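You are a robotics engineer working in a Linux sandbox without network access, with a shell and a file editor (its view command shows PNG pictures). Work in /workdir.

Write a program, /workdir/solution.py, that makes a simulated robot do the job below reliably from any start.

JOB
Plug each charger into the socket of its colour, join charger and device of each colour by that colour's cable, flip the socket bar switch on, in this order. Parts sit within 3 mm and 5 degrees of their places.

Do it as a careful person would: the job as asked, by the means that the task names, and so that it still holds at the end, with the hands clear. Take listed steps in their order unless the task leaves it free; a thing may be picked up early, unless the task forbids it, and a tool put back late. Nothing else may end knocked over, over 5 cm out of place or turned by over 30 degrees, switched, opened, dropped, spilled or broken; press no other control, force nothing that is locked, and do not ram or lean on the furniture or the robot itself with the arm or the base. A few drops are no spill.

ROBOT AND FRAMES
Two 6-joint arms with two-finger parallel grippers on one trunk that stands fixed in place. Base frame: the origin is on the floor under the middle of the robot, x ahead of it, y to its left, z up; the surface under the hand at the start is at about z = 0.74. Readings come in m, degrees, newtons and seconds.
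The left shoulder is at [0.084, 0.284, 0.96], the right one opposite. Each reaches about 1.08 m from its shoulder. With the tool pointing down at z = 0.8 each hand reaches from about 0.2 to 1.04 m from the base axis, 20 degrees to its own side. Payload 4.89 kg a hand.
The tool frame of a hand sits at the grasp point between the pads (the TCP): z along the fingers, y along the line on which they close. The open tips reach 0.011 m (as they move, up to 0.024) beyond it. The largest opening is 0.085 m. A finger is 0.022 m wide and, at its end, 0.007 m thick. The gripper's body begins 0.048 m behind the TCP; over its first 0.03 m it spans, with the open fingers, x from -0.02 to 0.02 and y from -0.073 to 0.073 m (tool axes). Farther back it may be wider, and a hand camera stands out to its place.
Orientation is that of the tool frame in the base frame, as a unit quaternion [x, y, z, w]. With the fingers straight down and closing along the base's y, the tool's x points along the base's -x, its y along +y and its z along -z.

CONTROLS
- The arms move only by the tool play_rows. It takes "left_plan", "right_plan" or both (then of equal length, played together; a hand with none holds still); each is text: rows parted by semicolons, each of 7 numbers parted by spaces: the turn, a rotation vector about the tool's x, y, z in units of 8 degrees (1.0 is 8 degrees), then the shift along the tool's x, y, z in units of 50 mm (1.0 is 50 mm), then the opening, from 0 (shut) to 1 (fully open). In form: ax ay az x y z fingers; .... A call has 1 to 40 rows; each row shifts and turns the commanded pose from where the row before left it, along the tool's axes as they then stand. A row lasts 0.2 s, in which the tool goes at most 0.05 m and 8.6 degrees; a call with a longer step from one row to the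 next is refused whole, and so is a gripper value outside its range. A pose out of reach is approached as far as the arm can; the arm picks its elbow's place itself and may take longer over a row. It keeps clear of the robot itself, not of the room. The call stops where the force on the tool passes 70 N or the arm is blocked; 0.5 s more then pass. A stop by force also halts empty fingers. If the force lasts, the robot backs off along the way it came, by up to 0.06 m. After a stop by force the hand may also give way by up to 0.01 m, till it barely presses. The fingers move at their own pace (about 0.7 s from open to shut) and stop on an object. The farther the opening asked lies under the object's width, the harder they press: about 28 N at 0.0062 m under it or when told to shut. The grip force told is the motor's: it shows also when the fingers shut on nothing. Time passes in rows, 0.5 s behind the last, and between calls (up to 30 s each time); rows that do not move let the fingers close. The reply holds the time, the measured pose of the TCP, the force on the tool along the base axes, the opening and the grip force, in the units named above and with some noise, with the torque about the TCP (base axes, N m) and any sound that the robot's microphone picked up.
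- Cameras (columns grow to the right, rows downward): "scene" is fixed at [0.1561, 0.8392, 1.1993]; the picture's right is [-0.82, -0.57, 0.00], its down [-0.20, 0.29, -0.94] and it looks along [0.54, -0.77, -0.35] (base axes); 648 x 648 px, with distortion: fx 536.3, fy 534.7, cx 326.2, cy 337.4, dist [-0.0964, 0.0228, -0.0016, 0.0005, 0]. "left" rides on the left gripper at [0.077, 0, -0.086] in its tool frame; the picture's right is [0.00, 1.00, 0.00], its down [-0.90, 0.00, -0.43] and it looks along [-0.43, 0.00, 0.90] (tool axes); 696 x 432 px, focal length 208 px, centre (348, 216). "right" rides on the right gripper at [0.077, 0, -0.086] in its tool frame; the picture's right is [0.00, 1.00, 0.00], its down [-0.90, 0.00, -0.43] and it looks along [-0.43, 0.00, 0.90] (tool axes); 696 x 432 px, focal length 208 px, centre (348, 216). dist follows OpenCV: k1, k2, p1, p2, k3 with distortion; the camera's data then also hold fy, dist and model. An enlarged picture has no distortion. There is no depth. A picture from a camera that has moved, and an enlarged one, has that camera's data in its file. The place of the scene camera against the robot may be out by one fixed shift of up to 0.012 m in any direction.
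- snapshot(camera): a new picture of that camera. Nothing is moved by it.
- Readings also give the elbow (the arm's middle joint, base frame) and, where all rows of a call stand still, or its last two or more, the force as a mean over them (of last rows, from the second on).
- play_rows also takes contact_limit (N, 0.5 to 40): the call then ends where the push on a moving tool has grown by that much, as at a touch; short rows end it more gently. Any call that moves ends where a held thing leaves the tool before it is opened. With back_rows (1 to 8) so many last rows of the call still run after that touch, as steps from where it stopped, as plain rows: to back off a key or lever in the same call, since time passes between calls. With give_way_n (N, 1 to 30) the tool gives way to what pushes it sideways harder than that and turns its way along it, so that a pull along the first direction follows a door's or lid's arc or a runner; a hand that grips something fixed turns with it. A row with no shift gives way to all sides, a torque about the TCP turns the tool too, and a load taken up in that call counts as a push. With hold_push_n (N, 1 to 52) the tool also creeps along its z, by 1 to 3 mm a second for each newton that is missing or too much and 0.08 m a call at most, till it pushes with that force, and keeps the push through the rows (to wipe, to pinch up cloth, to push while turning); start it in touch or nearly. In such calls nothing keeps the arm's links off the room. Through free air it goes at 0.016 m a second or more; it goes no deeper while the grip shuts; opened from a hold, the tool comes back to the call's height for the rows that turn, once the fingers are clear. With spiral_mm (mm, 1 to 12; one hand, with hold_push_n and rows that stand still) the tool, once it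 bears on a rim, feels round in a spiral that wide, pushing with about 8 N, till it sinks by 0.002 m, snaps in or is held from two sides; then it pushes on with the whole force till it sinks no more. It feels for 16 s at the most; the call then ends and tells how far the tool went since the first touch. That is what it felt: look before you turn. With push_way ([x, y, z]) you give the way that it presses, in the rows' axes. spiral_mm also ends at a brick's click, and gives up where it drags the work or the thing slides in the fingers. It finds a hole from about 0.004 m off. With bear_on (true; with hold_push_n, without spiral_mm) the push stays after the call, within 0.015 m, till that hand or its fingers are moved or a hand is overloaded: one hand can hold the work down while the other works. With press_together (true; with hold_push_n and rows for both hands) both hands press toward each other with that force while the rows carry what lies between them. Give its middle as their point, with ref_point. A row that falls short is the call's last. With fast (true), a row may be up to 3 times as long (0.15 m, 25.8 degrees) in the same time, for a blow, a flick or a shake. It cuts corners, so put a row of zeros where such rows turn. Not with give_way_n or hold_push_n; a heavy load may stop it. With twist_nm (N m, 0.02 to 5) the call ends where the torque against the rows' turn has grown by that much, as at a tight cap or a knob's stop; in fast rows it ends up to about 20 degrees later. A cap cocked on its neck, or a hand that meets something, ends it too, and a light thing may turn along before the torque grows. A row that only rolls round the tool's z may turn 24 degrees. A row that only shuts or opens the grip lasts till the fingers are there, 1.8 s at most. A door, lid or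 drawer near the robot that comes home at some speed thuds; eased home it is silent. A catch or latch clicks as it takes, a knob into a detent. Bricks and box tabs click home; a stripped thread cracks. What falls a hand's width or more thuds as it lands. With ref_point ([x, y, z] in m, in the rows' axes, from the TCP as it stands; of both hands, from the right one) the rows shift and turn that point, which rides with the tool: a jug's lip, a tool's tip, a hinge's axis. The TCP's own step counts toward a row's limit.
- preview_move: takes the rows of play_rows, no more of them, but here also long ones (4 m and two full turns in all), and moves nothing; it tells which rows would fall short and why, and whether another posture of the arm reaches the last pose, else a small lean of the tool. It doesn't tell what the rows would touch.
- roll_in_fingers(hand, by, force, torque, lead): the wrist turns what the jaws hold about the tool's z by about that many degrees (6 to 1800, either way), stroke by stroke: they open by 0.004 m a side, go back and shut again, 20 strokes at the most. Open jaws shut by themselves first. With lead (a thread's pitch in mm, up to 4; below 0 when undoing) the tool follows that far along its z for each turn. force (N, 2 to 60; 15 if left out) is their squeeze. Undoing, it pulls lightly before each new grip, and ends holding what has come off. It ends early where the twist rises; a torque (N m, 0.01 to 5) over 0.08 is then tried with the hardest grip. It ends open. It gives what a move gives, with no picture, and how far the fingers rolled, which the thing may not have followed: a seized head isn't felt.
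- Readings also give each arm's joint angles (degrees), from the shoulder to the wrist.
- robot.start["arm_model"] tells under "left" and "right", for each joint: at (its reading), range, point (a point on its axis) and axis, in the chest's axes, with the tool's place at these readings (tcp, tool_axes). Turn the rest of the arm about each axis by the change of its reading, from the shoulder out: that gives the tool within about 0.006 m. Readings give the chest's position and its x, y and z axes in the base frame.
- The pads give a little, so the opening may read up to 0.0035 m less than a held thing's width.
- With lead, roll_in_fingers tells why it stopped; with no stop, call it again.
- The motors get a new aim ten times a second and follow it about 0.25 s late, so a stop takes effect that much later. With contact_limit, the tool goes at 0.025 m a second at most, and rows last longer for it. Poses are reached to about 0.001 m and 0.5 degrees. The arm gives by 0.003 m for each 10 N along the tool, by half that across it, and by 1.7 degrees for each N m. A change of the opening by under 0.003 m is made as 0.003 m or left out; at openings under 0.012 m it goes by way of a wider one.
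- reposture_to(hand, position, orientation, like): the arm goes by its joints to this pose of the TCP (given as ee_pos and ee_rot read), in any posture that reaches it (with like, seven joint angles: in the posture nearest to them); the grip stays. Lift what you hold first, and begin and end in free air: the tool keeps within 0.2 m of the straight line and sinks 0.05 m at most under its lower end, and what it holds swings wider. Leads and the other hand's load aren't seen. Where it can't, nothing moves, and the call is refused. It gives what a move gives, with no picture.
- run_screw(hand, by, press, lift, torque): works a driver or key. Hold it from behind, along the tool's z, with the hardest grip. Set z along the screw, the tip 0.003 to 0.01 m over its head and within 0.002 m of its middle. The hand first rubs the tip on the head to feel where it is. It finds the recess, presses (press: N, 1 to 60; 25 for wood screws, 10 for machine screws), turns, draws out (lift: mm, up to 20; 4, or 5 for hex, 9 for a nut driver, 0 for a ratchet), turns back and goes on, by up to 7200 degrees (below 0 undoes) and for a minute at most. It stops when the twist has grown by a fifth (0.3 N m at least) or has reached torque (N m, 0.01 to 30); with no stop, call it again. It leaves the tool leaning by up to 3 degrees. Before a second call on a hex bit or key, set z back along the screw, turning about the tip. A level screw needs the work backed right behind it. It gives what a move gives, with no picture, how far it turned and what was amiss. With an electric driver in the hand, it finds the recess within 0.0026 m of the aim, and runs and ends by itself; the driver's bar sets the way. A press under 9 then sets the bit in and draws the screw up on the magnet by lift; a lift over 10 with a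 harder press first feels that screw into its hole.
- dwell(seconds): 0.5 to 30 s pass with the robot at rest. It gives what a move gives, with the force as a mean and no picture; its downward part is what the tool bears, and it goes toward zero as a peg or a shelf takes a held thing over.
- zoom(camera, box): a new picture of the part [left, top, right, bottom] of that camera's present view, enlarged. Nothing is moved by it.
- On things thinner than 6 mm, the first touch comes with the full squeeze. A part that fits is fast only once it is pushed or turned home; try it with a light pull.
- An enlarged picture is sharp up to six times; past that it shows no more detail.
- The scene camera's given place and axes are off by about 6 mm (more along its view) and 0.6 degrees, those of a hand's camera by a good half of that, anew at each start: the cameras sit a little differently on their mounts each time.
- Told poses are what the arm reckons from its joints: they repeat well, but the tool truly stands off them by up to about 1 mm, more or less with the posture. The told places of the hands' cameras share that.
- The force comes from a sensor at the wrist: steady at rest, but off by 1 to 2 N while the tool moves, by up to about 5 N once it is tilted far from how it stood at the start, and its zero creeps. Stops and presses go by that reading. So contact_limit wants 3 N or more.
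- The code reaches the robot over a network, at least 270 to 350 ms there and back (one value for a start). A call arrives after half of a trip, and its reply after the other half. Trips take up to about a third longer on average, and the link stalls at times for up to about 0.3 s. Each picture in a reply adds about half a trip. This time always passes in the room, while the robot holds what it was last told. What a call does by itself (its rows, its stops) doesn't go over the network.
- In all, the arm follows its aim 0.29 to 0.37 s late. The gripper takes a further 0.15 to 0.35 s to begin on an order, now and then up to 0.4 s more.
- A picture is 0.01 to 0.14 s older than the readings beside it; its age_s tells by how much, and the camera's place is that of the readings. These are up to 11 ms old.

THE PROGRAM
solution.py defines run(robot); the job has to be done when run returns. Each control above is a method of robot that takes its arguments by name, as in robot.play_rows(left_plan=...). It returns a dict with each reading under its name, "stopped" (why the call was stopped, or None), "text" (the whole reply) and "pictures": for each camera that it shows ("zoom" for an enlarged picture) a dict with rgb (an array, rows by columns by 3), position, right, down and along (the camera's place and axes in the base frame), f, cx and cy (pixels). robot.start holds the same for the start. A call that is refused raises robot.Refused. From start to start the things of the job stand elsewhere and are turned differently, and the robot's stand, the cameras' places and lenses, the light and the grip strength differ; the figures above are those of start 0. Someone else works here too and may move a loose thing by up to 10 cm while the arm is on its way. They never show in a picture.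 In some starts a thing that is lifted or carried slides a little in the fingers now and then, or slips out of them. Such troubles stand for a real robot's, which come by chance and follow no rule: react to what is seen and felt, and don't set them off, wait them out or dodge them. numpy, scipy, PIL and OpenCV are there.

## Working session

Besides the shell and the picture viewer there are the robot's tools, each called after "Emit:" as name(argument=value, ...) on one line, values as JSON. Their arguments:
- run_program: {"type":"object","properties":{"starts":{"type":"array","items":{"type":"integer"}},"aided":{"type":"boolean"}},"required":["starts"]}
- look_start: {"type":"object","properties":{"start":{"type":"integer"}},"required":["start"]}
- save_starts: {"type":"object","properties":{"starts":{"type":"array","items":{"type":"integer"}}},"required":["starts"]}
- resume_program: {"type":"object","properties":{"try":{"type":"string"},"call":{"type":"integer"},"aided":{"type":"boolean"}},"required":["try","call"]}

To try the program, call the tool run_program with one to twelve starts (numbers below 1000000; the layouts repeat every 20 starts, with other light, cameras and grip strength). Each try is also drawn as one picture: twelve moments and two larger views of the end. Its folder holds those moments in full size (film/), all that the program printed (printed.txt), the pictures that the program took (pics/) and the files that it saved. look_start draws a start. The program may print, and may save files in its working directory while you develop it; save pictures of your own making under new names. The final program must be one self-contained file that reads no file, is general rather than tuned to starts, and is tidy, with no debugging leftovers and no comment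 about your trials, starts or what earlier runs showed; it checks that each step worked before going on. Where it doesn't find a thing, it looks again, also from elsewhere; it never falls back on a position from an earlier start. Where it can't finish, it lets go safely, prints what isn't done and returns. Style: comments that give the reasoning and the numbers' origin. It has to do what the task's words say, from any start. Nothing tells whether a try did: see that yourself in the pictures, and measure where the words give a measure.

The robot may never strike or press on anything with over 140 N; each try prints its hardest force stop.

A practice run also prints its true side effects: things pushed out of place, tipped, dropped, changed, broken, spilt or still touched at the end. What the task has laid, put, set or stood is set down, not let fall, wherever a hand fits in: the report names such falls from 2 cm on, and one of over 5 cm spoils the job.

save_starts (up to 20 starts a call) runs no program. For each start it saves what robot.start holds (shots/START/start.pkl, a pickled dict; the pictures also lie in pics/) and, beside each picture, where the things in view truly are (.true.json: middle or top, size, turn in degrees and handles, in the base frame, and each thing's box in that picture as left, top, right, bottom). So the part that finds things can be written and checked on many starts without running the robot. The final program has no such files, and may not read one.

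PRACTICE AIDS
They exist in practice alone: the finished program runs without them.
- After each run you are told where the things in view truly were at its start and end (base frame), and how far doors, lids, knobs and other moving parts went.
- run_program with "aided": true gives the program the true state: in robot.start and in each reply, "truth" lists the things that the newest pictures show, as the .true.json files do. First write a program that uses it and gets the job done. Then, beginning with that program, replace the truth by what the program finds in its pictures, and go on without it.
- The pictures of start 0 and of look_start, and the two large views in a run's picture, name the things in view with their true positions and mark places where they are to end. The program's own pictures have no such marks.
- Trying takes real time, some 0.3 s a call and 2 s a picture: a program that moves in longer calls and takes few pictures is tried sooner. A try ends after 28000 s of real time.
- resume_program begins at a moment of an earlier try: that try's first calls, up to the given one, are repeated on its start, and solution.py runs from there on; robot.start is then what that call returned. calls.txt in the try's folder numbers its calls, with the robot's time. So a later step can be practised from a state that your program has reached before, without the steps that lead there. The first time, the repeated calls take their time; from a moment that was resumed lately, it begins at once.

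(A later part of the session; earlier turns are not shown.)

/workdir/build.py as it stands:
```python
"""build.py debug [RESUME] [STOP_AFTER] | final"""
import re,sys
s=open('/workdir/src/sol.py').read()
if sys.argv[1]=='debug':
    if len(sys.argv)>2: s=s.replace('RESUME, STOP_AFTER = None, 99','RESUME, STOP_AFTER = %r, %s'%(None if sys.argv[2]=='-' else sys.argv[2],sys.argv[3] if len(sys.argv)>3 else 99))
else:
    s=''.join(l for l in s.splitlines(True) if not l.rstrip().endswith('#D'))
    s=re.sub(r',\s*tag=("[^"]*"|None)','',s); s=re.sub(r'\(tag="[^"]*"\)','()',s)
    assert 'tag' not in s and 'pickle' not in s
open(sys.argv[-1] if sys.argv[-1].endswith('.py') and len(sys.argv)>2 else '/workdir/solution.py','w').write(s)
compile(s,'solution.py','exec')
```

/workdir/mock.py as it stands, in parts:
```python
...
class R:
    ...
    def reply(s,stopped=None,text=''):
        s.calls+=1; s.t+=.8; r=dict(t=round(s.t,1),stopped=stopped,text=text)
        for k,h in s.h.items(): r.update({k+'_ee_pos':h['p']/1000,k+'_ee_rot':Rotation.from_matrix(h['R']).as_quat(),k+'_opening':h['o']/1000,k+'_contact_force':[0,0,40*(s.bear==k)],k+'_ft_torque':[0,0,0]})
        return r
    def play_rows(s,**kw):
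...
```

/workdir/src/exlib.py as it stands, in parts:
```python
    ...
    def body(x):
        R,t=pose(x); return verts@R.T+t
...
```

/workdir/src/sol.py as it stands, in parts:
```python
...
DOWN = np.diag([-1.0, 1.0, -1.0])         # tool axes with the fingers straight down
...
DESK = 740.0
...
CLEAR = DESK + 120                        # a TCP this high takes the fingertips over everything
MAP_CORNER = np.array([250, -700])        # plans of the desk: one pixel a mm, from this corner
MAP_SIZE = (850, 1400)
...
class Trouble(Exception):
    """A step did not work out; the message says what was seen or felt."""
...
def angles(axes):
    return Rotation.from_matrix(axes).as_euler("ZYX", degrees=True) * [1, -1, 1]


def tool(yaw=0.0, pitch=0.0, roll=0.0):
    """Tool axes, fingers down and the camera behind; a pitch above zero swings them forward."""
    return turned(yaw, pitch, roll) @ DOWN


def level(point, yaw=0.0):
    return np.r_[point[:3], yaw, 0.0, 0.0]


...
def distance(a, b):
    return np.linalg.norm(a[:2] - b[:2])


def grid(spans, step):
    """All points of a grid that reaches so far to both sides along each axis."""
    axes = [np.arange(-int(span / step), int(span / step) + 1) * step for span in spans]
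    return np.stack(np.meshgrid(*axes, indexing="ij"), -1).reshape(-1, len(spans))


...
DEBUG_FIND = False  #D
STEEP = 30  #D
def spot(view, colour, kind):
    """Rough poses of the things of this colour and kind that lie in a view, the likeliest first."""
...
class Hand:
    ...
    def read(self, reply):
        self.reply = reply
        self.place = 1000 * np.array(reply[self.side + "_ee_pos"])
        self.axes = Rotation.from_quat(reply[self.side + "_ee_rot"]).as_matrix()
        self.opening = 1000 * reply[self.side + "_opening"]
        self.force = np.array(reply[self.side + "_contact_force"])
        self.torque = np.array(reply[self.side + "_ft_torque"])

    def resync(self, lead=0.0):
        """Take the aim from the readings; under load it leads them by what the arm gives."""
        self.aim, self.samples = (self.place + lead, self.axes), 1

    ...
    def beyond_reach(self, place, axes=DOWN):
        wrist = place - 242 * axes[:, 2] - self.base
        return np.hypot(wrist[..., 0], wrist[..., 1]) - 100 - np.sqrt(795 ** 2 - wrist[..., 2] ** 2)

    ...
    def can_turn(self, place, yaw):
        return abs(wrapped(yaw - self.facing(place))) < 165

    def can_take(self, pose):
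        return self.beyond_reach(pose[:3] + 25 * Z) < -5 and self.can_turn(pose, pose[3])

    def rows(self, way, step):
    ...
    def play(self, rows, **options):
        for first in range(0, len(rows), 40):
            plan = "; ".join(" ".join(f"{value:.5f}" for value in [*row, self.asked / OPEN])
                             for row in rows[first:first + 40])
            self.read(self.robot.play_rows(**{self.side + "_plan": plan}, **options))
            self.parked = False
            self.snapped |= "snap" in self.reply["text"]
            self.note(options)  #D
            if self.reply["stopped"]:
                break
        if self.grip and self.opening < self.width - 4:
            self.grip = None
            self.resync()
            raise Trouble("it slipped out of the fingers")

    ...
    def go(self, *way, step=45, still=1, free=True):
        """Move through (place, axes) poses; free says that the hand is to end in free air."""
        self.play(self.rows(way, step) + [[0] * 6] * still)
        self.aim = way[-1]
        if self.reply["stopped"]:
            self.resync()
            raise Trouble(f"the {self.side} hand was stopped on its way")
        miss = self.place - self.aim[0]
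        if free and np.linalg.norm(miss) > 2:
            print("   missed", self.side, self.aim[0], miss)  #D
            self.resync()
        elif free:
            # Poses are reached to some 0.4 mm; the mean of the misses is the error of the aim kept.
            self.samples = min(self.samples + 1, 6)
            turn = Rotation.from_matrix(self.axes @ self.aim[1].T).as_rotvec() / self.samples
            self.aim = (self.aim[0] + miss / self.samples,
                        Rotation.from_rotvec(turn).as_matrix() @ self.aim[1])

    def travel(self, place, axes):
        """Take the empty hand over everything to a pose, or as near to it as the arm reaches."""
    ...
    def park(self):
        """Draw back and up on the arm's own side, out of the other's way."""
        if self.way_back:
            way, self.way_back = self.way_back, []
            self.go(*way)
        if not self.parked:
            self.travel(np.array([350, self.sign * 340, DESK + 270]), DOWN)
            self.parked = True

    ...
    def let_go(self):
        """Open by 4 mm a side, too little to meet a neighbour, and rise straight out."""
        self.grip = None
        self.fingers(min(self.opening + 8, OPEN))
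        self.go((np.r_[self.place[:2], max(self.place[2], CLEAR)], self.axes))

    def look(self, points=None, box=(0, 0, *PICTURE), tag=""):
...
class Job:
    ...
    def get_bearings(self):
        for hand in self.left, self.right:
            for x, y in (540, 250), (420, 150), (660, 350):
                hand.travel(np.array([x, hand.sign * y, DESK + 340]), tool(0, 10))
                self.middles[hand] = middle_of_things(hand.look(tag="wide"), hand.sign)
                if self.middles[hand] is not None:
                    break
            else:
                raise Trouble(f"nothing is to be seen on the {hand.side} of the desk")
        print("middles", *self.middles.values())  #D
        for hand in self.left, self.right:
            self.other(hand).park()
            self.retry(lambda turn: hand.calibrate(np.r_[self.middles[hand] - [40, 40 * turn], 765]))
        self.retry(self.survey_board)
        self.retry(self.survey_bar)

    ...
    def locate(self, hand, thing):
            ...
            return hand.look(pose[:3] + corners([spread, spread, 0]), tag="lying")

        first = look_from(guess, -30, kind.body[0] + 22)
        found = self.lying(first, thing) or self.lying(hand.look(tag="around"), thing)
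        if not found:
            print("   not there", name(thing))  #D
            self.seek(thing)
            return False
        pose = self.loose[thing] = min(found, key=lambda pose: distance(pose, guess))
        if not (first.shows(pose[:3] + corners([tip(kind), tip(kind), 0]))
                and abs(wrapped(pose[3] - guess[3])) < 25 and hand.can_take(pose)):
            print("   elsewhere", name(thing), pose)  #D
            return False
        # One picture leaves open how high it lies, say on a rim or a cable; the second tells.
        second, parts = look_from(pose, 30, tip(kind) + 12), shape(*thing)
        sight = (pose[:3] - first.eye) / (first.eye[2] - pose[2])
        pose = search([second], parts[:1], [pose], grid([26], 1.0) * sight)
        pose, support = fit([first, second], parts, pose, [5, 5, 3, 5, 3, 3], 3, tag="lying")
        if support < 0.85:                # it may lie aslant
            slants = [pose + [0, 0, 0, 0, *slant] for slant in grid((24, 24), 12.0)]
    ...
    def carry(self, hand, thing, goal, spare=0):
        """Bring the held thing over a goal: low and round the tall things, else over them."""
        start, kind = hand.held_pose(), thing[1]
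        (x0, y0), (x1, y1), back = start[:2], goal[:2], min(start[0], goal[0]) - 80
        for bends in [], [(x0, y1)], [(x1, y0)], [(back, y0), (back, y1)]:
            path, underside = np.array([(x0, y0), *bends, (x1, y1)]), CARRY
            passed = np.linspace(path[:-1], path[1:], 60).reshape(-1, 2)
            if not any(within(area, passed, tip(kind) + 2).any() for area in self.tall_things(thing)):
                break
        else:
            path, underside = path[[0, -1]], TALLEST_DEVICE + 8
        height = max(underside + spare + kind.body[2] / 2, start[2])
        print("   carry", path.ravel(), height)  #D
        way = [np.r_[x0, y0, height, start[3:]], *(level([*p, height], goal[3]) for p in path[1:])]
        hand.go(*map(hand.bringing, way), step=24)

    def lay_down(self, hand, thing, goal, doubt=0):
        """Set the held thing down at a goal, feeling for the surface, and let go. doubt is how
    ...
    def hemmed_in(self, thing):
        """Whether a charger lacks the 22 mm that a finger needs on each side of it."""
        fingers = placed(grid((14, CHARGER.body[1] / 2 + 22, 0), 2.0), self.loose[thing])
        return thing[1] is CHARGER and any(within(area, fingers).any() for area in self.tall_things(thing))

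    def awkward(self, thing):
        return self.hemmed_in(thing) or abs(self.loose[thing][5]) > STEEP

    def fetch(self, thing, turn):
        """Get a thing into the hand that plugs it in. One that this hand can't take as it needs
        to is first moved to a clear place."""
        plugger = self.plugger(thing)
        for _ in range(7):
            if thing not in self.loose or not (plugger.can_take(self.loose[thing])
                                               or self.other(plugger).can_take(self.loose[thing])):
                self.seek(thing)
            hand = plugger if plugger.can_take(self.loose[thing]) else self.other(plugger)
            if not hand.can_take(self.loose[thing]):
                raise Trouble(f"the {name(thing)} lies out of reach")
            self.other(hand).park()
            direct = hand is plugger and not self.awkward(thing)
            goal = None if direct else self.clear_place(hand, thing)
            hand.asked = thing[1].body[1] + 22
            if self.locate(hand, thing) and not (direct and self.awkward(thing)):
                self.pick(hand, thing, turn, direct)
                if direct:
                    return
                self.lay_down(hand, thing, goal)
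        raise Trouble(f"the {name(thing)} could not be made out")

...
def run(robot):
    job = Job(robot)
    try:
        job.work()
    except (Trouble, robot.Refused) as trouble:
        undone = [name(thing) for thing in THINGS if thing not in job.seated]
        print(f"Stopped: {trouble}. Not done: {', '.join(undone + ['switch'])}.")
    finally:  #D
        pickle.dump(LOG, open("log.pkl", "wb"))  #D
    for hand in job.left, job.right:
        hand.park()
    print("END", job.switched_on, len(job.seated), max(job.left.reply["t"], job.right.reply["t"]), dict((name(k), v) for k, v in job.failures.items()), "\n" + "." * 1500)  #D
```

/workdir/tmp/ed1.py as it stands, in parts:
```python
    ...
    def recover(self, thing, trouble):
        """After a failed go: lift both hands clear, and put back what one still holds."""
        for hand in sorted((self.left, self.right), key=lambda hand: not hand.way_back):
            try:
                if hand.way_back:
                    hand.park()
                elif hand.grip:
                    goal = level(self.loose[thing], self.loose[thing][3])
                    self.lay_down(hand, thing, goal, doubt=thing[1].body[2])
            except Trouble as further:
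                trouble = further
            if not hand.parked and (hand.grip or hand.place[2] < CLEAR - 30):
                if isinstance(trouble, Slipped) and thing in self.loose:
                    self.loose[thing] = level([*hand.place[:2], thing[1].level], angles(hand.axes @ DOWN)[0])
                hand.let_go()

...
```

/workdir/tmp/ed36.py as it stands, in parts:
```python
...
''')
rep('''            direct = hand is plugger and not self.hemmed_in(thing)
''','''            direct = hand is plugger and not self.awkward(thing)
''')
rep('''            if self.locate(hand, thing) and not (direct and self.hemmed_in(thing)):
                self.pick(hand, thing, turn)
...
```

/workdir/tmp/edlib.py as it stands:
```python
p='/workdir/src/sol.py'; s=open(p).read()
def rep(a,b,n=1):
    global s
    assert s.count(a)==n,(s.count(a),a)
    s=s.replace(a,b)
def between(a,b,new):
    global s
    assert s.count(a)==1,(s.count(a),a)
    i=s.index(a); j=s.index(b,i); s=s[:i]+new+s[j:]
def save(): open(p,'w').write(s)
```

View /workdir/start0/pics/000_scene.png

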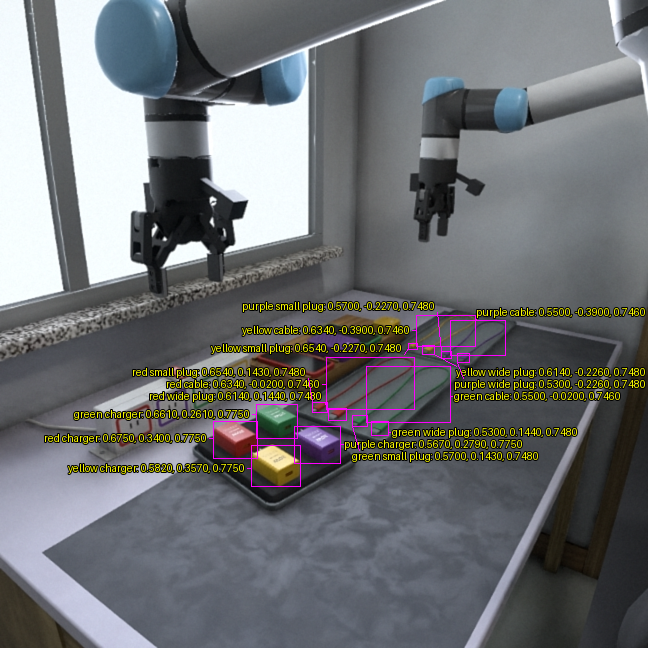

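```bash
cd /workdir && cp src/sol.py src/sol_022.py && cat > tmp/ed37.py <<'E'
from edlib import *
rep('STEEP = 30  #D\n','')
between('    def awkward(self, thing):','    def fetch(','')
rep('direct = hand is plugger and not self.awkward(thing)','direct = hand is plugger and not self.hemmed_in(thing)')
rep('not (direct and self.awkward(thing))','not (direct and self.hemmed_in(thing))')
rep('''MAP_CORNER = np.array([250, -700])''','''PARKED = np.array([330, 420, DESK + 270])     # where the left hand waits; the right one mirrors it
MAP_CORNER = np.array([250, -700])''')
rep('''        return self.beyond_reach(pose[:3] + 25 * Z) < -5 and self.can_turn(pose, pose[3])
''','''        """Whether it gets at a thing, rolled as that lies, and well clear of the parked other hand."""
        return (self.beyond_reach(pose[:3] + 25 * Z, tool(pose[3], 0, slant(pose)[1])) < -5
                and self.can_turn(pose, pose[3]) and distance(pose, PARKED * [1, -self.sign, 1]) > 200)
''')
rep('''self.travel(np.array([350, self.sign * 340, DESK + 270]), DOWN)''','''self.travel(PARKED * [1, self.sign, 1], DOWN)''')
rep('''def grid(spans, step):''','''def slant(pose):
    """Pitch and roll of a lying thing. A few degrees are the pictures' noise, and count as none."""
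    return pose[4:] * (abs(pose[4:]) > [4, 9])


def grid(spans, step):''')
rep('''        pose = self.loose[thing]
        # Slants of a few degrees are the pictures' noise, and the pads set them square.
        pose = np.r_[pose[:4], pose[4:] * (abs(pose[4:]) > [4, 9])]
''','''        pose = np.r_[self.loose[thing][:4], slant(self.loose[thing])]
''')
rep('''        if self.reply["stopped"]:
            self.resync()
            raise Trouble(f"the {self.side} hand was stopped on its way")
        miss = self.place - self.aim[0]
''','''        miss = self.place - self.aim[0]
        if self.reply["stopped"] or np.linalg.norm(miss) > 40:
            self.resync()
            raise Trouble(f"the {self.side} hand did not get where it was sent")
''')
rep('''        self.go((np.r_[self.place[:2], max(self.place[2], CLEAR)], self.axes))
''','''        self.go((self.place + 30 * Z, self.axes),
                (np.r_[self.place[:2], max(self.place[2] + 30, CLEAR)], tool(angles(self.axes @ DOWN)[0])))
''')
rep('''way = [np.r_[x0, y0, height, start[3:]], *(''','''way = [np.r_[x0, y0, height, start[3:5], 0], *(''')
rep('''        for hand in self.left, self.right:
            if hand.way_back:
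                hand.park()
        for hand in self.left, self.right:
            if hand.grip:
                goal = level(self.loose[thing], self.loose[thing][3])
                with suppress(Trouble):
                    self.lay_down(hand, thing, goal, doubt=thing[1].body[2])
            if hand.grip or hand.place[2] < CLEAR - 30:
                hand.let_go()
''','''        for hand in sorted((self.left, self.right), key=lambda hand: not hand.way_back):
            with suppress(Trouble):
                if hand.way_back:
                    hand.park()
                elif hand.grip:
                    goal = level(self.loose[thing], self.loose[thing][3])
                    self.lay_down(hand, thing, goal, doubt=thing[1].body[2])
            with suppress(Trouble):
                if hand.grip or hand.place[2] < CLEAR - 30:
                    hand.let_go()
''')
rep('''            self.read(self.robot.play_rows(**{self.side + "_plan": plan}, **options))
''','''            try:
                self.read(self.robot.play_rows(**{self.side + "_plan": plan}, **options))
            except self.robot.Refused as refusal:
                self.resync()
                raise Trouble(f"the {self.side} arm refused a move ({refusal})") from refusal
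''')
rep('''    for hand in job.left, job.right:
        hand.park()
''','''    for hand in job.left, job.right:
        with suppress(Trouble):
            hand.park()
''')
save()
E
cd tmp && python3 ed37.py && cd .. && python3 build.py debug && timeout 500 python3 mock.py 0 0 2>&1 | tail -5; cat mock.py | head -50
```

```text
   inspect purple wide plug 1.00
   inspect yellow wide plug 1.00
END True 12 575.0 {} 
............................................................................................................................................................................................................................................................................................................................................................................................................................................................................................................................................................................................................................................................................................................................................................................................................................................................................................................................................................................................................................................................................................................................................................................................................................................................................................................................................................................................................................................................................................................................................................
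263
import sys,os,pickle,numpy as np
sys.path.insert(0,'/workdir/src'); import sol; from sol import *
st=pickle.load(open('/workdir/shots/0/start.pkl','rb')); os.chdir('/workdir/tmp')
sh=np.array([float(sys.argv[1]),float(sys.argv[2]),0,0,0,0]); P=lambda x,y,z,yaw=0:np.array([x,y,z,yaw,0,0.])+sh
W={('red',CHARGER):P(667,340,775,-10),('green',CHARGER):P(653,261,775,-10),('yellow',CHARGER):P(574,357,775,-10),('purple',CHARGER):P(560,279,775,-10),
('green',WIDE):P(530,144,748,90),('green',SMALL):P(570,144,748,90),('red',WIDE):P(614,144,748,90),('red',SMALL):P(654,144,748,90),
('purple',WIDE):P(530,-226,748,90),('purple',SMALL):P(570,-226,748,90),('yellow',WIDE):P(614,-226,748,90),('yellow',SMALL):P(654,-226,748,90),('red',ROCKER):P(838,298,820)}
class R:
    class Refused(Exception): pass
    start=st; t=0; calls=0; pressed=False; bear=None
    def __init__(s):
        s.h={k:dict(p=np.array(st[k+'_ee_pos'])*1000,R=Rotation.from_quat(st[k+'_ee_rot']).as_matrix(),o=85,held=None) for k in('left','right')}
    def reply(s,stopped=None,text=''):
        s.calls+=1; s.t+=.8; r=dict(t=round(s.t,1),stopped=stopped,text=text)
        for k,h in s.h.items(): r.update({k+'_ee_pos':h['p']/1000,k+'_ee_rot':Rotation.from_matrix(h['R']).as_quat(),k+'_opening':h['o']/1000,k+'_contact_force':[0,0,40*(s.bear==k)],k+'_ft_torque':[0,0,0]})
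        return r
    def play_rows(s,**kw):
        side='left' if 'left_plan' in kw else 'right'; h=s.h[side]; rows=np.array([[float(v) for v in r.split()] for r in kw[side+'_plan'].split(';')]); assert len(rows)<=40
        stop=None;text=''; s.bear=side if 'bear_on' in kw else None
        if 'contact_limit' in kw and (rows[:,:6]!=0).any() and not (h['o']>50) and kw['contact_limit']!=8: rows=rows[:-3]; stop='touch'
        for r in rows:
            assert np.linalg.norm(r[:3])*8<=8.6 and np.linalg.norm(r[3:6])<=1 and 0<=r[6]<=1,r
            h['p']=h['p']+h['R']@r[3:6]*50; h['R']=h['R']@Rotation.from_rotvec(r[:3]*8,degrees=True).as_matrix(); s.t+=.2
            if h['held']: k,a,b=h['held']; W[k]=np.r_[h['p']+h['R']@b,angles(h['R']@a)]
            if r[6]>0: h['held']=None; h['o']=r[6]*85
            elif not h['held']:
                h['o']=0
                for k,p in W.items():
                    if k[1] is not ROCKER and np.linalg.norm(p[:3]-h['p'])<25: h['held']=(k,h['R'].T@turned(*p[3:]),h['R'].T@(p[:3]-h['p'])); h['o']=k[1].body[1]
        if 'hold_push_n' in kw and h['held'] and 'spiral_mm' not in kw and kw['hold_push_n']<10: h['p']=h['p']+h['R']@np.array(kw['push_way'])*(h['held'][0][1].nose[0]-.4); text='heard: snap'
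        if stop and np.linalg.norm(h['p']-W['red',ROCKER][:3])<50: s.pressed=True
        return s.reply(stop,text)
    def zoom(s,camera,box):
        h=s.h[camera]; A=h['R']@CAMERA_AXES; assert 0<=box[0]<box[2]<=696 and 0<=box[1]<box[3]<=432,box; s.t+=.5
        return dict(pictures=dict(zoom=dict(rgb=np.full((4,4,3),100,np.uint8),position=(h['p']+h['R']@CAMERA)/1000,right=A[:,0],down=A[:,1],along=A[:,2],f=208,cx=348,cy=216)))
r=R()
sol.middle_of_things=lambda v,side:(np.array([700,200]) if side>0 else np.array([685,-130]))+sh[:2]
sol.solve_mount=lambda *a:np.zeros(6)
sol.find_board=lambda v:Area(P(778,-86,768),np.array([92.5,196]))
sol.find_device=lambda v,b,c:P(701,dict(red=57,purple=-38,green=-133,yellow=-228)[c],778)
sol.find_rests=lambda v,b:np.r_[grid((9,35),1)+[843,-32],grid((33,33),1)+[818,-228]]+sh[:2]
sol.find_sockets=lambda v:{c:P(814,y,779) for c,y in dict(yellow=185,green=261,purple=337,red=413).items()}
sol.find_clearings=lambda v,r:grid((30,200),2)+[430,-150]+sh[:2]
sol.spot=lambda v,c,k:[level(W[c,k],W[c,k][3])]
sol.search=lambda v,parts,poses,shifts,band=3:poses[len(poses)//2]
sol.fit=lambda v,parts,pose,l,o,tag=None:(pose+([0,0,0,0,-6 if r.pressed else 6,0] if tag=='rocker' else np.zeros(6)),1)
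View.shows=lambda s,p:True; View.mask=lambda s,c:np.ones((4,4))
Hand.note=lambda s,o:None
run(r); print(r.calls)
```

Emit:
run_program(starts=[22,23,28,34,38,30,31,33,35,36,26,27])

```text
start 22: the program ran to its end; ended at 907 s after 406 calls; force stops 0; side effects: none; picture: runs/023_start22/film.png
truly, at the start (base frame, m): red charger middle [0.752, 0.306, 0.775], turned -179.0 degrees; green charger middle [0.754, 0.226, 0.775], turned -179.0 degrees; yellow charger middle [0.657, 0.303, 0.775], turned -179.0 degrees; purple charger middle [0.659, 0.223, 0.775], turned -179.0 degrees; red cable middle [0.684, -0.07, 0.746]; red wide plug middle [0.664, 0.094, 0.748], turned 91.0 degrees; red small plug middle [0.704, 0.093, 0.748], turned 88.0 degrees; green cable middle [0.6, -0.07, 0.746]; green wide plug middle [0.58, 0.094, 0.748], turned 91.0 degrees; green small plug middle [0.62, 0.093, 0.748], turned 87.0 degrees; yellow cable middle [0.684, -0.44, 0.746]; yellow wide plug middle [0.664, -0.276, 0.748], turned 91.0 degrees; yellow small plug middle [0.704, -0.277, 0.748], turned 89.0 degrees; purple cable middle [0.6, -0.44, 0.746]; purple wide plug middle [0.58, -0.276, 0.748], turned 91.0 degrees; purple small plug middle [0.62, -0.277, 0.748], turned 89.0 degrees
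truly, at the end (base frame, m): red charger middle [0.845, 0.362, 0.781], turned -53.0 degrees; green charger middle [0.845, 0.21, 0.782], turned 5.0 degrees; yellow charger middle [0.845, 0.134, 0.782], turned -69.0 degrees; purple charger middle [0.845, 0.286, 0.781], turned 4.0 degrees; red cable middle [0.643, 0.203, 0.763]; red wide plug middle [0.798, 0.362, 0.781], turned 36.0 degrees; red small plug middle [0.748, 0.008, 0.775], turned -2.0 degrees; green cable middle [0.655, 0.039, 0.763]; green wide plug middle [0.798, 0.21, 0.782], turned 109.0 degrees; green small plug middle [0.746, -0.181, 0.775], turned -54.0 degrees; yellow cable middle [0.651, -0.084, 0.763]; yellow wide plug middle [0.798, 0.134, 0.781], turned 22.0 degrees; yellow small plug middle [0.744, -0.275, 0.782], turned -1.0 degrees; purple cable middle [0.639, 0.093, 0.764]; purple wide plug middle [0.798, 0.286, 0.781], turned 69.0 degrees; purple small plug middle [0.747, -0.087, 0.785], turned -21.0 degrees
16.0 {'hold_push_n': 28} ['heard: snap']
   tip p [10.  -0.6 -0.4] 31 True [-0.2 -1.7 -0. ]
   missed left [ 330.  420. 1010.] [-3.2 -1.8 -7. ]
   inspect red small plug 1.00
   inspect purple small plug 1.00
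   inspect green small plug 1.00
   inspect yellow small plug 1.00
   missed left [716.8 247.4 980. ] [-0.   0.3 -2.2]
   inspect green charger 0.87
   inspect red charger 0.90
   inspect purple charger 0.88
   inspect yellow charger 1.00
   inspect green wide plug 1.00
   inspect red wide plug 1.00
   inspect purple wide plug 1.00
   inspect yellow wide plug 1.00
   fit 100 rocker [888.  247.4 821.4  -0.1   4.5   0. ] 0.98
   l t 894.4 [903.2 247.4 848.9] [-0.1 20.2 -0.2] F [ 2.3 -1.5 -0.8] o 0.0 {'contact_limit': 10} ['heard: click', "stopped in row 18 (left hand): the force on the tool changed by as much as was asked; the commanded pose now lies on the row's line, as far along as the tool got"]
   fit 102 rocker [888.6 247.1 821.   -0.   -6.3   0. ] 0.84
END True 12 906.3 {} 
............................................................................................................................................................................................................................................................................................................................................................................................................................................................................................................................................................................................................................................................................................................................................................................................................................................................................................................................................................................................................................................................................................................................................................................................................................................................................................................................................................................................................................................................................................................................................................

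start 23: the program ran to its end; ended at 999 s after 439 calls; force stops 0; side effects: none; picture: runs/023_start23/film.png
truly, at the start (base frame, m): red charger middle [0.664, 0.311, 0.775], turned -179.0 degrees; green charger middle [0.666, 0.231, 0.775], turned -179.0 degrees; yellow charger middle [0.569, 0.31, 0.775], turned -179.0 degrees; purple charger middle [0.571, 0.23, 0.775], turned -179.0 degrees; red cable middle [0.634, -0.07, 0.746]; red wide plug middle [0.614, 0.094, 0.748], turned 91.0 degrees; red small plug middle [0.654, 0.093, 0.748], turned 88.0 degrees; green cable middle [0.55, -0.07, 0.746]; green wide plug middle [0.53, 0.094, 0.748], turned 91.0 degrees; green small plug middle [0.57, 0.093, 0.748], turned 87.0 degrees; yellow cable middle [0.634, -0.44, 0.746]; yellow wide plug middle [0.614, -0.276, 0.748], turned 91.0 degrees; yellow small plug middle [0.654, -0.277, 0.748], turned 89.0 degrees; purple cable middle [0.55, -0.44, 0.746]; purple wide plug middle [0.53, -0.276, 0.748], turned 91.0 degrees; purple small plug middle [0.57, -0.277, 0.748], turned 89.0 degrees
truly, at the end (base frame, m): red charger middle [0.795, 0.362, 0.782], turned -69.0 degrees; green charger middle [0.794, 0.21, 0.78], turned 0.0 degrees; yellow charger middle [0.795, 0.134, 0.782], turned 87.0 degrees; purple charger middle [0.795, 0.286, 0.781], turned 5.0 degrees; red cable middle [0.59, 0.201, 0.764]; red wide plug middle [0.748, 0.362, 0.781], turned 55.0 degrees; red small plug middle [0.69, 0.005, 0.775], turned 55.0 degrees; green cable middle [0.607, 0.025, 0.759]; green wide plug middle [0.748, 0.21, 0.777], turned -9.0 degrees; green small plug middle [0.693, -0.184, 0.775], turned -29.0 degrees; yellow cable middle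 [0.601, -0.086, 0.766]; yellow wide plug middle [0.748, 0.134, 0.782], turned 24.0 degrees; yellow small plug middle [0.694, -0.278, 0.782], turned 31.0 degrees; purple cable middle [0.588, 0.093, 0.764]; purple wide plug middle [0.748, 0.286, 0.781], turned 67.0 degrees; purple small plug middle [0.692, -0.089, 0.785], turned -1.0 degrees
  1.3] o 16.1 {'hold_push_n': 28} ['heard: snap']
   tip p [ 9.9  0.1 -0.8] 28 True [-0.2 -1.4  0.2]
   missed left [ 330.  420. 1010.] [-1.4  1.1 -6.5]
   inspect red small plug 1.00
   inspect purple small plug 1.00
   inspect green small plug 1.00
   inspect yellow small plug 1.00
   inspect green charger 0.92
   inspect red charger 0.91
   inspect purple charger 0.89
   inspect yellow charger 1.00
   inspect green wide plug 1.00
   inspect red wide plug 1.00
   inspect purple wide plug 1.00
   inspect yellow wide plug 1.00
   fit 109 rocker [838.6 247.9 820.3   0.1   4.5   0. ] 0.98
   l t 987.9 [853.7 248.1 848.8] [-0.1 19.9  0. ] F [-0.2  1.4  0.3] o 0.0 {'contact_limit': 10} ['heard: click', "stopped in row 16 (left hand): the force on the tool changed by as much as was asked; the commanded pose now lies on the row's line, as far along as the tool got"]
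   fit 111 rocker [838.3 247.8 820.7   0.1  -7.2   0. ] 0.97
END True 12 998.4 {'yellow charger': 1, 'yellow small plug': 1} 
............................................................................................................................................................................................................................................................................................................................................................................................................................................................................................................................................................................................................................................................................................................................................................................................................................................................................................................................................................................................................................................................................................................................................................................................................................................................................................................................................................................................................................................................................................................................................................

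start 28: the program ran to its end; ended at 1781 s after 849 calls; force stops 0; side effects: none; picture: runs/023_start28/film.png
truly, at the start (base frame, m): red charger middle [0.748, 0.347, 0.775], turned 177.0 degrees; green charger middle [0.743, 0.267, 0.775], turned 177.0 degrees; yellow charger middle [0.653, 0.353, 0.775], turned 177.0 degrees; purple charger middle [0.648, 0.273, 0.775], turned 177.0 degrees; red cable middle [0.684, -0.02, 0.746]; red wide plug middle [0.664, 0.144, 0.748], turned 91.0 degrees; red small plug middle [0.704, 0.143, 0.748], turned 88.0 degrees; green cable middle [0.6, -0.02, 0.746]; green wide plug middle [0.58, 0.144, 0.748], turned 91.0 degrees; green small plug middle [0.62, 0.143, 0.748], turned 87.0 degrees; yellow cable middle [0.684, -0.39, 0.746]; yellow wide plug middle [0.664, -0.226, 0.748], turned 91.0 degrees; yellow small plug middle [0.704, -0.227, 0.748], turned 89.0 degrees; purple cable middle [0.6, -0.39, 0.746]; purple wide plug middle [0.58, -0.226, 0.748], turned 91.0 degrees; purple small plug middle [0.62, -0.227, 0.748], turned 89.0 degrees
truly, at the end (base frame, m): red charger middle [0.845, 0.412, 0.782], turned -71.0 degrees; green charger middle [0.844, 0.26, 0.782], turned -165.0 degrees; yellow charger middle [0.845, 0.184, 0.782], turned -24.0 degrees; purple charger middle [0.845, 0.336, 0.781], turned 55.0 degrees; red cable middle [0.672, 0.236, 0.763]; red wide plug middle [0.798, 0.412, 0.781], turned -51.0 degrees; red small plug middle [0.743, 0.058, 0.775], turned 2.0 degrees; green cable middle [0.617, 0.032, 0.764]; green wide plug middle [0.612, 0.165, 0.753], turned -177.0 degrees; green small plug middle [0.744, -0.133, 0.775], turned 72.0 degrees; yellow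 cable middle [0.647, -0.025, 0.759]; yellow wide plug middle [0.798, 0.184, 0.781], turned -20.0 degrees; yellow small plug middle [0.743, -0.226, 0.782], turned 33.0 degrees; purple cable middle [0.651, 0.13, 0.762]; purple wide plug middle [0.798, 0.336, 0.781], turned -17.0 degrees; purple small plug middle [0.743, -0.038, 0.785], turned -16.0 degrees
green wide plug
loose
loose
loose
loose
loose
loose gw[611 164 748  94]
   not there green wide plug
loose
loose
loose
loose
loose
loose gw[611 164 748  94]
   not there green wide plug
loose
loose gw[614 163 748  93]
   trouble: the green wide plug could not be made out
===== green wide plug 6 left t 1682.3
   fit 286 port [807.2 261.5 781.8  -0.    0.   -0.3] 0.63
   not there green wide plug
loose
loose gw[614 162 748  93]
   not there green wide plug
loose
loose gw[615 163 748  93]
   not there green wide plug
loose
loose gw[615 162 748  93]
   not there green wide plug
loose
loose gw[615 163 748  93]
   not there green wide plug
loose
loose gw[615 162 748  93]
   not there green wide plug
loose
loose gw[615 163 748  93]
   not there green wide plug
loose
loose gw[615 163 748  93]
   trouble: the green wide plug could not be made out
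Stopped: the green wide plug could not be made out. Not done: green wide plug, switch.
END False 11 1781.0 {'red charger': 3, 'green wide plug': 7} 
............................................................................................................................................................................................................................................................................................................................................................................................................................................................................................................................................................................................................................................................................................................................................................................................................................................................................................................................................................................................................................................................................................................................................................................................................................................................................................................................................................................................................................................................................................................................................................

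start 34: the program ran to its end; ended at 884 s after 404 calls; force stops 0; side effects: none; picture: runs/023_start34/film.png
truly, at the start (base frame, m): red charger middle [0.776, 0.351, 0.775], turned 171.0 degrees; green charger middle [0.764, 0.272, 0.775], turned 171.0 degrees; yellow charger middle [0.682, 0.366, 0.775], turned 171.0 degrees; purple charger middle [0.67, 0.286, 0.775], turned 171.0 degrees; red cable middle [0.734, -0.02, 0.746]; red wide plug middle [0.714, 0.144, 0.748], turned 91.0 degrees; red small plug middle [0.754, 0.143, 0.748], turned 88.0 degrees; green cable middle [0.65, -0.02, 0.746]; green wide plug middle [0.63, 0.144, 0.748], turned 91.0 degrees; green small plug middle [0.67, 0.143, 0.748], turned 87.0 degrees; yellow cable middle [0.734, -0.39, 0.746]; yellow wide plug middle [0.714, -0.226, 0.748], turned 91.0 degrees; yellow small plug middle [0.754, -0.227, 0.748], turned 89.0 degrees; purple cable middle [0.65, -0.39, 0.746]; purple wide plug middle [0.63, -0.226, 0.748], turned 91.0 degrees; purple small plug middle [0.67, -0.227, 0.748], turned 89.0 degrees
truly, at the end (base frame, m): red charger middle [0.895, 0.412, 0.782], turned -14.0 degrees; green charger middle [0.895, 0.26, 0.781], turned -37.0 degrees; yellow charger middle [0.895, 0.184, 0.781], turned -44.0 degrees; purple charger middle [0.895, 0.336, 0.782], turned 65.0 degrees; red cable middle [0.692, 0.252, 0.764]; red wide plug middle [0.848, 0.412, 0.782], turned 92.0 degrees; red small plug middle [0.792, 0.055, 0.775], turned 40.0 degrees; green cable middle [0.704, 0.086, 0.761]; green wide plug middle [0.848, 0.26, 0.781], turned 15.0 degrees; green small plug middle [0.795, -0.133, 0.775], turned 71.0 degrees; yellow cable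 middle [0.702, -0.036, 0.766]; yellow wide plug middle [0.848, 0.184, 0.781], turned -57.0 degrees; yellow small plug middle [0.794, -0.227, 0.782], turned 0.0 degrees; purple cable middle [0.689, 0.142, 0.764]; purple wide plug middle [0.848, 0.336, 0.781], turned 41.0 degrees; purple small plug middle [0.794, -0.038, 0.785], turned 3.0 degrees
 9.2 -0.1 -0.2] 28 True [-0.6 -1.1 -0.5]
   missed left [ 330.  420. 1010.] [-1.4  1.6 -6.3]
   missed right [691.2 -85.3 980. ] [-0.5  2.2 -0.7]
   inspect red small plug 1.00
   inspect purple small plug 1.00
   inspect green small plug 1.00
   inspect yellow small plug 1.00
   missed right [ 330. -420. 1010.] [ 1.  -1.3  1.2]
   inspect red charger 0.92
   inspect green charger 0.93
   inspect yellow charger 1.00
   inspect purple charger 0.90
   inspect green wide plug 1.00
   inspect red wide plug 1.00
   inspect purple wide plug 1.00
   inspect yellow wide plug 1.00
   fit 100 rocker [937.5 298.  820.8  -0.    5.    0. ] 0.91
   l t 874.0 [952.6 297.2 848.8] [-0.1 20.   0.1] F [0.1 0.7 2.3] o 0.0 {'contact_limit': 10} ['heard: click', "stopped in row 17 (left hand): the force on the tool changed by as much as was asked; the commanded pose now lies on the row's line, as far along as the tool got"]
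   fit 102 rocker [937.6 298.  821.   -0.2  -6.4   0. ] 0.97
END True 12 883.7 {} 
............................................................................................................................................................................................................................................................................................................................................................................................................................................................................................................................................................................................................................................................................................................................................................................................................................................................................................................................................................................................................................................................................................................................................................................................................................................................................................................................................................................................................................................................................................................................................................

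start 38: the program ran to its end; ended at 1864 s after 842 calls; force stops 0; side effects: none; picture: runs/023_start38/film.png
truly, at the start (base frame, m): red charger middle [0.829, 0.291, 0.775], turned 171.0 degrees; green charger middle [0.817, 0.212, 0.775], turned 171.0 degrees; yellow charger middle [0.735, 0.306, 0.775], turned 171.0 degrees; purple charger middle [0.723, 0.227, 0.775], turned 171.0 degrees; red cable middle [0.734, -0.07, 0.746]; red wide plug middle [0.714, 0.094, 0.748], turned 91.0 degrees; red small plug middle [0.754, 0.093, 0.748], turned 88.0 degrees; green cable middle [0.65, -0.07, 0.746]; green wide plug middle [0.63, 0.094, 0.748], turned 91.0 degrees; green small plug middle [0.67, 0.093, 0.748], turned 87.0 degrees; yellow cable middle [0.734, -0.44, 0.746]; yellow wide plug middle [0.714, -0.276, 0.748], turned 91.0 degrees; yellow small plug middle [0.754, -0.277, 0.748], turned 89.0 degrees; purple cable middle [0.65, -0.44, 0.746]; purple wide plug middle [0.63, -0.276, 0.748], turned 91.0 degrees; purple small plug middle [0.67, -0.277, 0.748], turned 89.0 degrees
truly, at the end (base frame, m): red charger middle [0.895, 0.362, 0.782], turned -58.0 degrees; green charger middle [0.895, 0.21, 0.781], turned -35.0 degrees; yellow charger middle [0.895, 0.134, 0.782], turned 42.0 degrees; purple charger middle [0.895, 0.286, 0.781], turned -42.0 degrees; red cable middle [0.689, 0.182, 0.763]; red wide plug middle [0.848, 0.362, 0.781], turned 47.0 degrees; red small plug middle [0.792, 0.005, 0.775], turned -39.0 degrees; green cable middle [0.704, 0.028, 0.761]; green wide plug middle [0.848, 0.21, 0.78], turned -41.0 degrees; green small plug middle [0.795, -0.183, 0.775], turned 2.0 degrees; yellow cable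 middle [0.618, -0.21, 0.759]; yellow wide plug middle [0.644, -0.183, 0.757], turned 161.0 degrees; yellow small plug middle [0.796, -0.278, 0.782], turned 75.0 degrees; purple cable middle [0.696, 0.115, 0.765]; purple wide plug middle [0.848, 0.286, 0.781], turned -16.0 degrees; purple small plug middle [0.794, -0.09, 0.785], turned -1.0 degrees
 -184  748   78]
   trouble: the yellow wide plug could not be made out
===== yellow wide plug 6 left t 1760.7
   missed left [803.5 104.8 828. ] [-0.1  1.8  0.9]
   fit 238 port [859.3 134.8 782.4   0.1   0.   -0.2] 1.00
   not there yellow wide plug
loose yw[ 649 -184  748   77]
   not there yellow wide plug
loose yw[ 649 -183  748   77]
   not there yellow wide plug
loose yw[ 649 -184  748   78]
   fit 250 lying [ 643.2 -183.2  759.5   91.4   -0.9    1.8] 0.17
   fit 250 slanted [ 643.4 -182.9  762.4   94.5  -13.5   27.6] 0.22
   fit 253 lying [ 643.6 -178.8  751.7   80.1    1.3    2.8] 0.19
   fit 253 slanted [ 641.9 -180.1  754.6   79.    38.5   26.7] 0.31
   not there yellow wide plug
loose yw[ 649 -184  748   77]
   not there yellow wide plug
loose yw[ 649 -183  748   77]
   trouble: the yellow wide plug could not be made out
Stopped: the yellow wide plug could not be made out. Not done: yellow wide plug, switch.
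END False 11 1864.2 {'red wide plug': 2, 'yellow wide plug': 7} 
............................................................................................................................................................................................................................................................................................................................................................................................................................................................................................................................................................................................................................................................................................................................................................................................................................................................................................................................................................................................................................................................................................................................................................................................................................................................................................................................................................................................................................................................................................................................................................

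start 30: the program ran to its end; ended at 1002 s after 452 calls; force stops 0; side effects: none; picture: runs/023_start30/film.png
truly, at the start (base frame, m): red charger middle [0.823, 0.279, 0.775], turned 178.0 degrees; green charger middle [0.82, 0.199, 0.775], turned 178.0 degrees; yellow charger middle [0.728, 0.282, 0.775], turned 178.0 degrees; purple charger middle [0.725, 0.202, 0.775], turned 178.0 degrees; red cable middle [0.734, -0.07, 0.746]; red wide plug middle [0.714, 0.094, 0.748], turned 91.0 degrees; red small plug middle [0.754, 0.093, 0.748], turned 88.0 degrees; green cable middle [0.65, -0.07, 0.746]; green wide plug middle [0.63, 0.094, 0.748], turned 91.0 degrees; green small plug middle [0.67, 0.093, 0.748], turned 87.0 degrees; yellow cable middle [0.734, -0.44, 0.746]; yellow wide plug middle [0.714, -0.276, 0.748], turned 91.0 degrees; yellow small plug middle [0.754, -0.277, 0.748], turned 89.0 degrees; purple cable middle [0.65, -0.44, 0.746]; purple wide plug middle [0.63, -0.276, 0.748], turned 91.0 degrees; purple small plug middle [0.67, -0.277, 0.748], turned 89.0 degrees
truly, at the end (base frame, m): red charger middle [0.895, 0.362, 0.781], turned -5.0 degrees; green charger middle [0.895, 0.21, 0.782], turned -70.0 degrees; yellow charger middle [0.895, 0.134, 0.781], turned -18.0 degrees; purple charger middle [0.895, 0.286, 0.782], turned 62.0 degrees; red cable middle [0.69, 0.199, 0.761]; red wide plug middle [0.848, 0.362, 0.781], turned 61.0 degrees; red small plug middle [0.789, 0.003, 0.775], turned 39.0 degrees; green cable middle [0.705, 0.025, 0.761]; green wide plug middle [0.848, 0.21, 0.781], turned -8.0 degrees; green small plug middle [0.796, -0.185, 0.775], turned 51.0 degrees; yellow cable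 middle [0.698, -0.073, 0.762]; yellow wide plug middle [0.848, 0.134, 0.78], turned -58.0 degrees; yellow small plug middle [0.796, -0.279, 0.782], turned 7.0 degrees; purple cable middle [0.691, 0.097, 0.763]; purple wide plug middle [0.848, 0.286, 0.781], turned -41.0 degrees; purple small plug middle [0.794, -0.091, 0.785], turned 14.0 degrees
9 -1.3] F [-27.8   2.3   9.3] o 16.1 {'hold_push_n': 28} ['heard: snap']
   tip p [10.2 -0.3 -1.4] 28 True [-1.2 -1.2 -1.5]
   missed left [843.1 134.8 860. ] [ 0.2  0.4 -2.8]
   inspect red small plug 1.00
   inspect purple small plug 1.00
   inspect green small plug 1.00
   inspect yellow small plug 1.00
   inspect red charger 0.94
   inspect green charger 0.89
   inspect yellow charger 1.00
   inspect purple charger 0.86
   inspect green wide plug 1.00
   inspect red wide plug 1.00
   inspect purple wide plug 1.00
   inspect yellow wide plug 1.00
   fit 111 rocker [938.  247.4 822.5  -0.1   4.9   0. ] 0.97
   l t 989.5 [953.4 247.7 849.1] [ 0.1 19.9 -0. ] F [3.2 1.2 0. ] o 0.0 {'contact_limit': 10} ['heard: click', "stopped in row 19 (left hand): the force on the tool changed by as much as was asked; the commanded pose now lies on the row's line, as far along as the tool got"]
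   fit 113 rocker [938.2 247.2 822.7  -0.   -6.8   0. ] 0.97
END True 12 1001.4 {'yellow small plug': 1} 
............................................................................................................................................................................................................................................................................................................................................................................................................................................................................................................................................................................................................................................................................................................................................................................................................................................................................................................................................................................................................................................................................................................................................................................................................................................................................................................................................................................................................................................................................................................................................................

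start 31: the program ran to its end; ended at 894 s after 388 calls; force stops 0; side effects: none; picture: runs/023_start31/film.png
truly, at the start (base frame, m): red charger middle [0.729, 0.357, 0.775], turned 175.0 degrees; green charger middle [0.721, 0.277, 0.775], turned 175.0 degrees; yellow charger middle [0.634, 0.365, 0.775], turned 175.0 degrees; purple charger middle [0.627, 0.286, 0.775], turned 175.0 degrees; red cable middle [0.684, -0.02, 0.746]; red wide plug middle [0.664, 0.144, 0.748], turned 91.0 degrees; red small plug middle [0.704, 0.143, 0.748], turned 88.0 degrees; green cable middle [0.6, -0.02, 0.746]; green wide plug middle [0.58, 0.144, 0.748], turned 91.0 degrees; green small plug middle [0.62, 0.143, 0.748], turned 87.0 degrees; yellow cable middle [0.684, -0.39, 0.746]; yellow wide plug middle [0.664, -0.226, 0.748], turned 91.0 degrees; yellow small plug middle [0.704, -0.227, 0.748], turned 89.0 degrees; purple cable middle [0.6, -0.39, 0.746]; purple wide plug middle [0.58, -0.226, 0.748], turned 91.0 degrees; purple small plug middle [0.62, -0.227, 0.748], turned 89.0 degrees
truly, at the end (base frame, m): red charger middle [0.845, 0.412, 0.781], turned 0.0 degrees; green charger middle [0.845, 0.26, 0.782], turned -34.0 degrees; yellow charger middle [0.845, 0.184, 0.782], turned -61.0 degrees; purple charger middle [0.845, 0.336, 0.781], turned -60.0 degrees; red cable middle [0.642, 0.252, 0.763]; red wide plug middle [0.798, 0.412, 0.781], turned -5.0 degrees; red small plug middle [0.743, 0.057, 0.775], turned 14.0 degrees; green cable middle [0.655, 0.088, 0.761]; green wide plug middle [0.798, 0.26, 0.781], turned 25.0 degrees; green small plug middle [0.746, -0.132, 0.775], turned 79.0 degrees; yellow cable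 middle [0.65, -0.034, 0.765]; yellow wide plug middle [0.798, 0.184, 0.781], turned -61.0 degrees; yellow small plug middle [0.745, -0.226, 0.782], turned 1.0 degrees; purple cable middle [0.639, 0.142, 0.764]; purple wide plug middle [0.798, 0.336, 0.781], turned -59.0 degrees; purple small plug middle [0.746, -0.038, 0.785], turned 27.0 degrees
184.1 801. ] [-0.4 -3.  -1.2] F [-25.7   3.    5.5] o 16.1 {'hold_push_n': 28} ['heard: snap']
   tip p [11.9 -0.5 -2.3] 26 True [-0.1 -2.  -1.2]
   missed left [ 330.  420. 1010.] [-1.8 -0.6 -5.6]
   inspect red small plug 1.00
   inspect purple small plug 1.00
   inspect green small plug 1.00
   inspect yellow small plug 1.00
   inspect red charger 0.93
   inspect green charger 0.92
   inspect yellow charger 1.00
   inspect purple charger 0.89
   inspect green wide plug 1.00
   inspect red wide plug 1.00
   inspect purple wide plug 1.00
   inspect yellow wide plug 1.00
   fit 97 rocker [888.  298.2 823.   -0.    4.5   0. ] 0.98
   l t 883.5 [903.  297.8 848.8] [ 0.1 19.9 -0.1] F [-0.3  0.2  0. ] o 0.0 {'contact_limit': 10} ['heard: click', "stopped in row 19 (left hand): the force on the tool changed by as much as was asked; the commanded pose now lies on the row's line, as far along as the tool got"]
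   fit 99 rocker [888.6 298.2 822.8  -0.1  -6.    0. ] 0.78
END True 12 893.5 {} 
............................................................................................................................................................................................................................................................................................................................................................................................................................................................................................................................................................................................................................................................................................................................................................................................................................................................................................................................................................................................................................................................................................................................................................................................................................................................................................................................................................................................................................................................................................................................................................

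start 33: the program ran to its end; ended at 1407 s after 779 calls; force stops 0; side effects: none; picture: runs/023_start33/film.png
truly, at the start (base frame, m): red charger middle [0.714, 0.306, 0.775], turned -177.0 degrees; green charger middle [0.718, 0.226, 0.775], turned -177.0 degrees; yellow charger middle [0.619, 0.301, 0.775], turned -177.0 degrees; purple charger middle [0.623, 0.221, 0.775], turned -177.0 degrees; red cable middle [0.684, -0.07, 0.746]; red wide plug middle [0.664, 0.094, 0.748], turned 91.0 degrees; red small plug middle [0.704, 0.093, 0.748], turned 88.0 degrees; green cable middle [0.6, -0.07, 0.746]; green wide plug middle [0.58, 0.094, 0.748], turned 91.0 degrees; green small plug middle [0.62, 0.093, 0.748], turned 87.0 degrees; yellow cable middle [0.684, -0.44, 0.746]; yellow wide plug middle [0.664, -0.276, 0.748], turned 91.0 degrees; yellow small plug middle [0.704, -0.277, 0.748], turned 89.0 degrees; purple cable middle [0.6, -0.44, 0.746]; purple wide plug middle [0.58, -0.276, 0.748], turned 91.0 degrees; purple small plug middle [0.62, -0.277, 0.748], turned 89.0 degrees
truly, at the end (base frame, m): red charger middle [0.845, 0.362, 0.781], turned -41.0 degrees; green charger middle [0.845, 0.21, 0.781], turned -52.0 degrees; yellow charger middle [0.845, 0.134, 0.781], turned -3.0 degrees; purple charger middle [0.845, 0.286, 0.781], turned 0.0 degrees; red cable middle [0.664, 0.177, 0.762]; red wide plug middle [0.798, 0.362, 0.781], turned 40.0 degrees; red small plug middle [0.761, 0.014, 0.775], turned 48.0 degrees; green cable middle [0.656, 0.049, 0.763]; green wide plug middle [0.798, 0.21, 0.78], turned -19.0 degrees; green small plug middle [0.75, -0.176, 0.775], turned 73.0 degrees; yellow cable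 middle [0.697, -0.443, 0.746]; yellow wide plug middle [0.694, -0.279, 0.748], turned 133.0 degrees; yellow small plug middle [0.718, -0.282, 0.748], turned 89.0 degrees; purple cable middle [0.642, 0.092, 0.764]; purple wide plug middle [0.798, 0.286, 0.781], turned 13.0 degrees; purple small plug middle [0.755, -0.081, 0.785], turned -1.0 degrees
6 -286  748 -178]
loose ys[ 696 -273  748 -181] yw[ 710 -275  747    3]
   not there yellow wide plug
loose ys[ 696 -286  748 -178]
loose ys[ 696 -285  748 -180] yw[ 712 -284  748   -4]
   not there yellow wide plug
loose ys[ 696 -286  748 -180] yw[ 711 -285  748   -6]
   not there yellow wide plug
loose ys[ 696 -286  748 -179] yw[ 714 -285  748   -6]
   trouble: the yellow wide plug could not be made out
===== yellow small plug 6 right t 1391.6
board Area(pose=array([ 839.5, -131.9,  768. ,   -3.6,    0. ,    0. ]), half=array([ 91.9, 195.1])) [ 756.  -270.1  778.    -3.6    0.     0. ] 6008
loose ys[ 696 -285  748 -180] yw[ 712 -284  748   -6]
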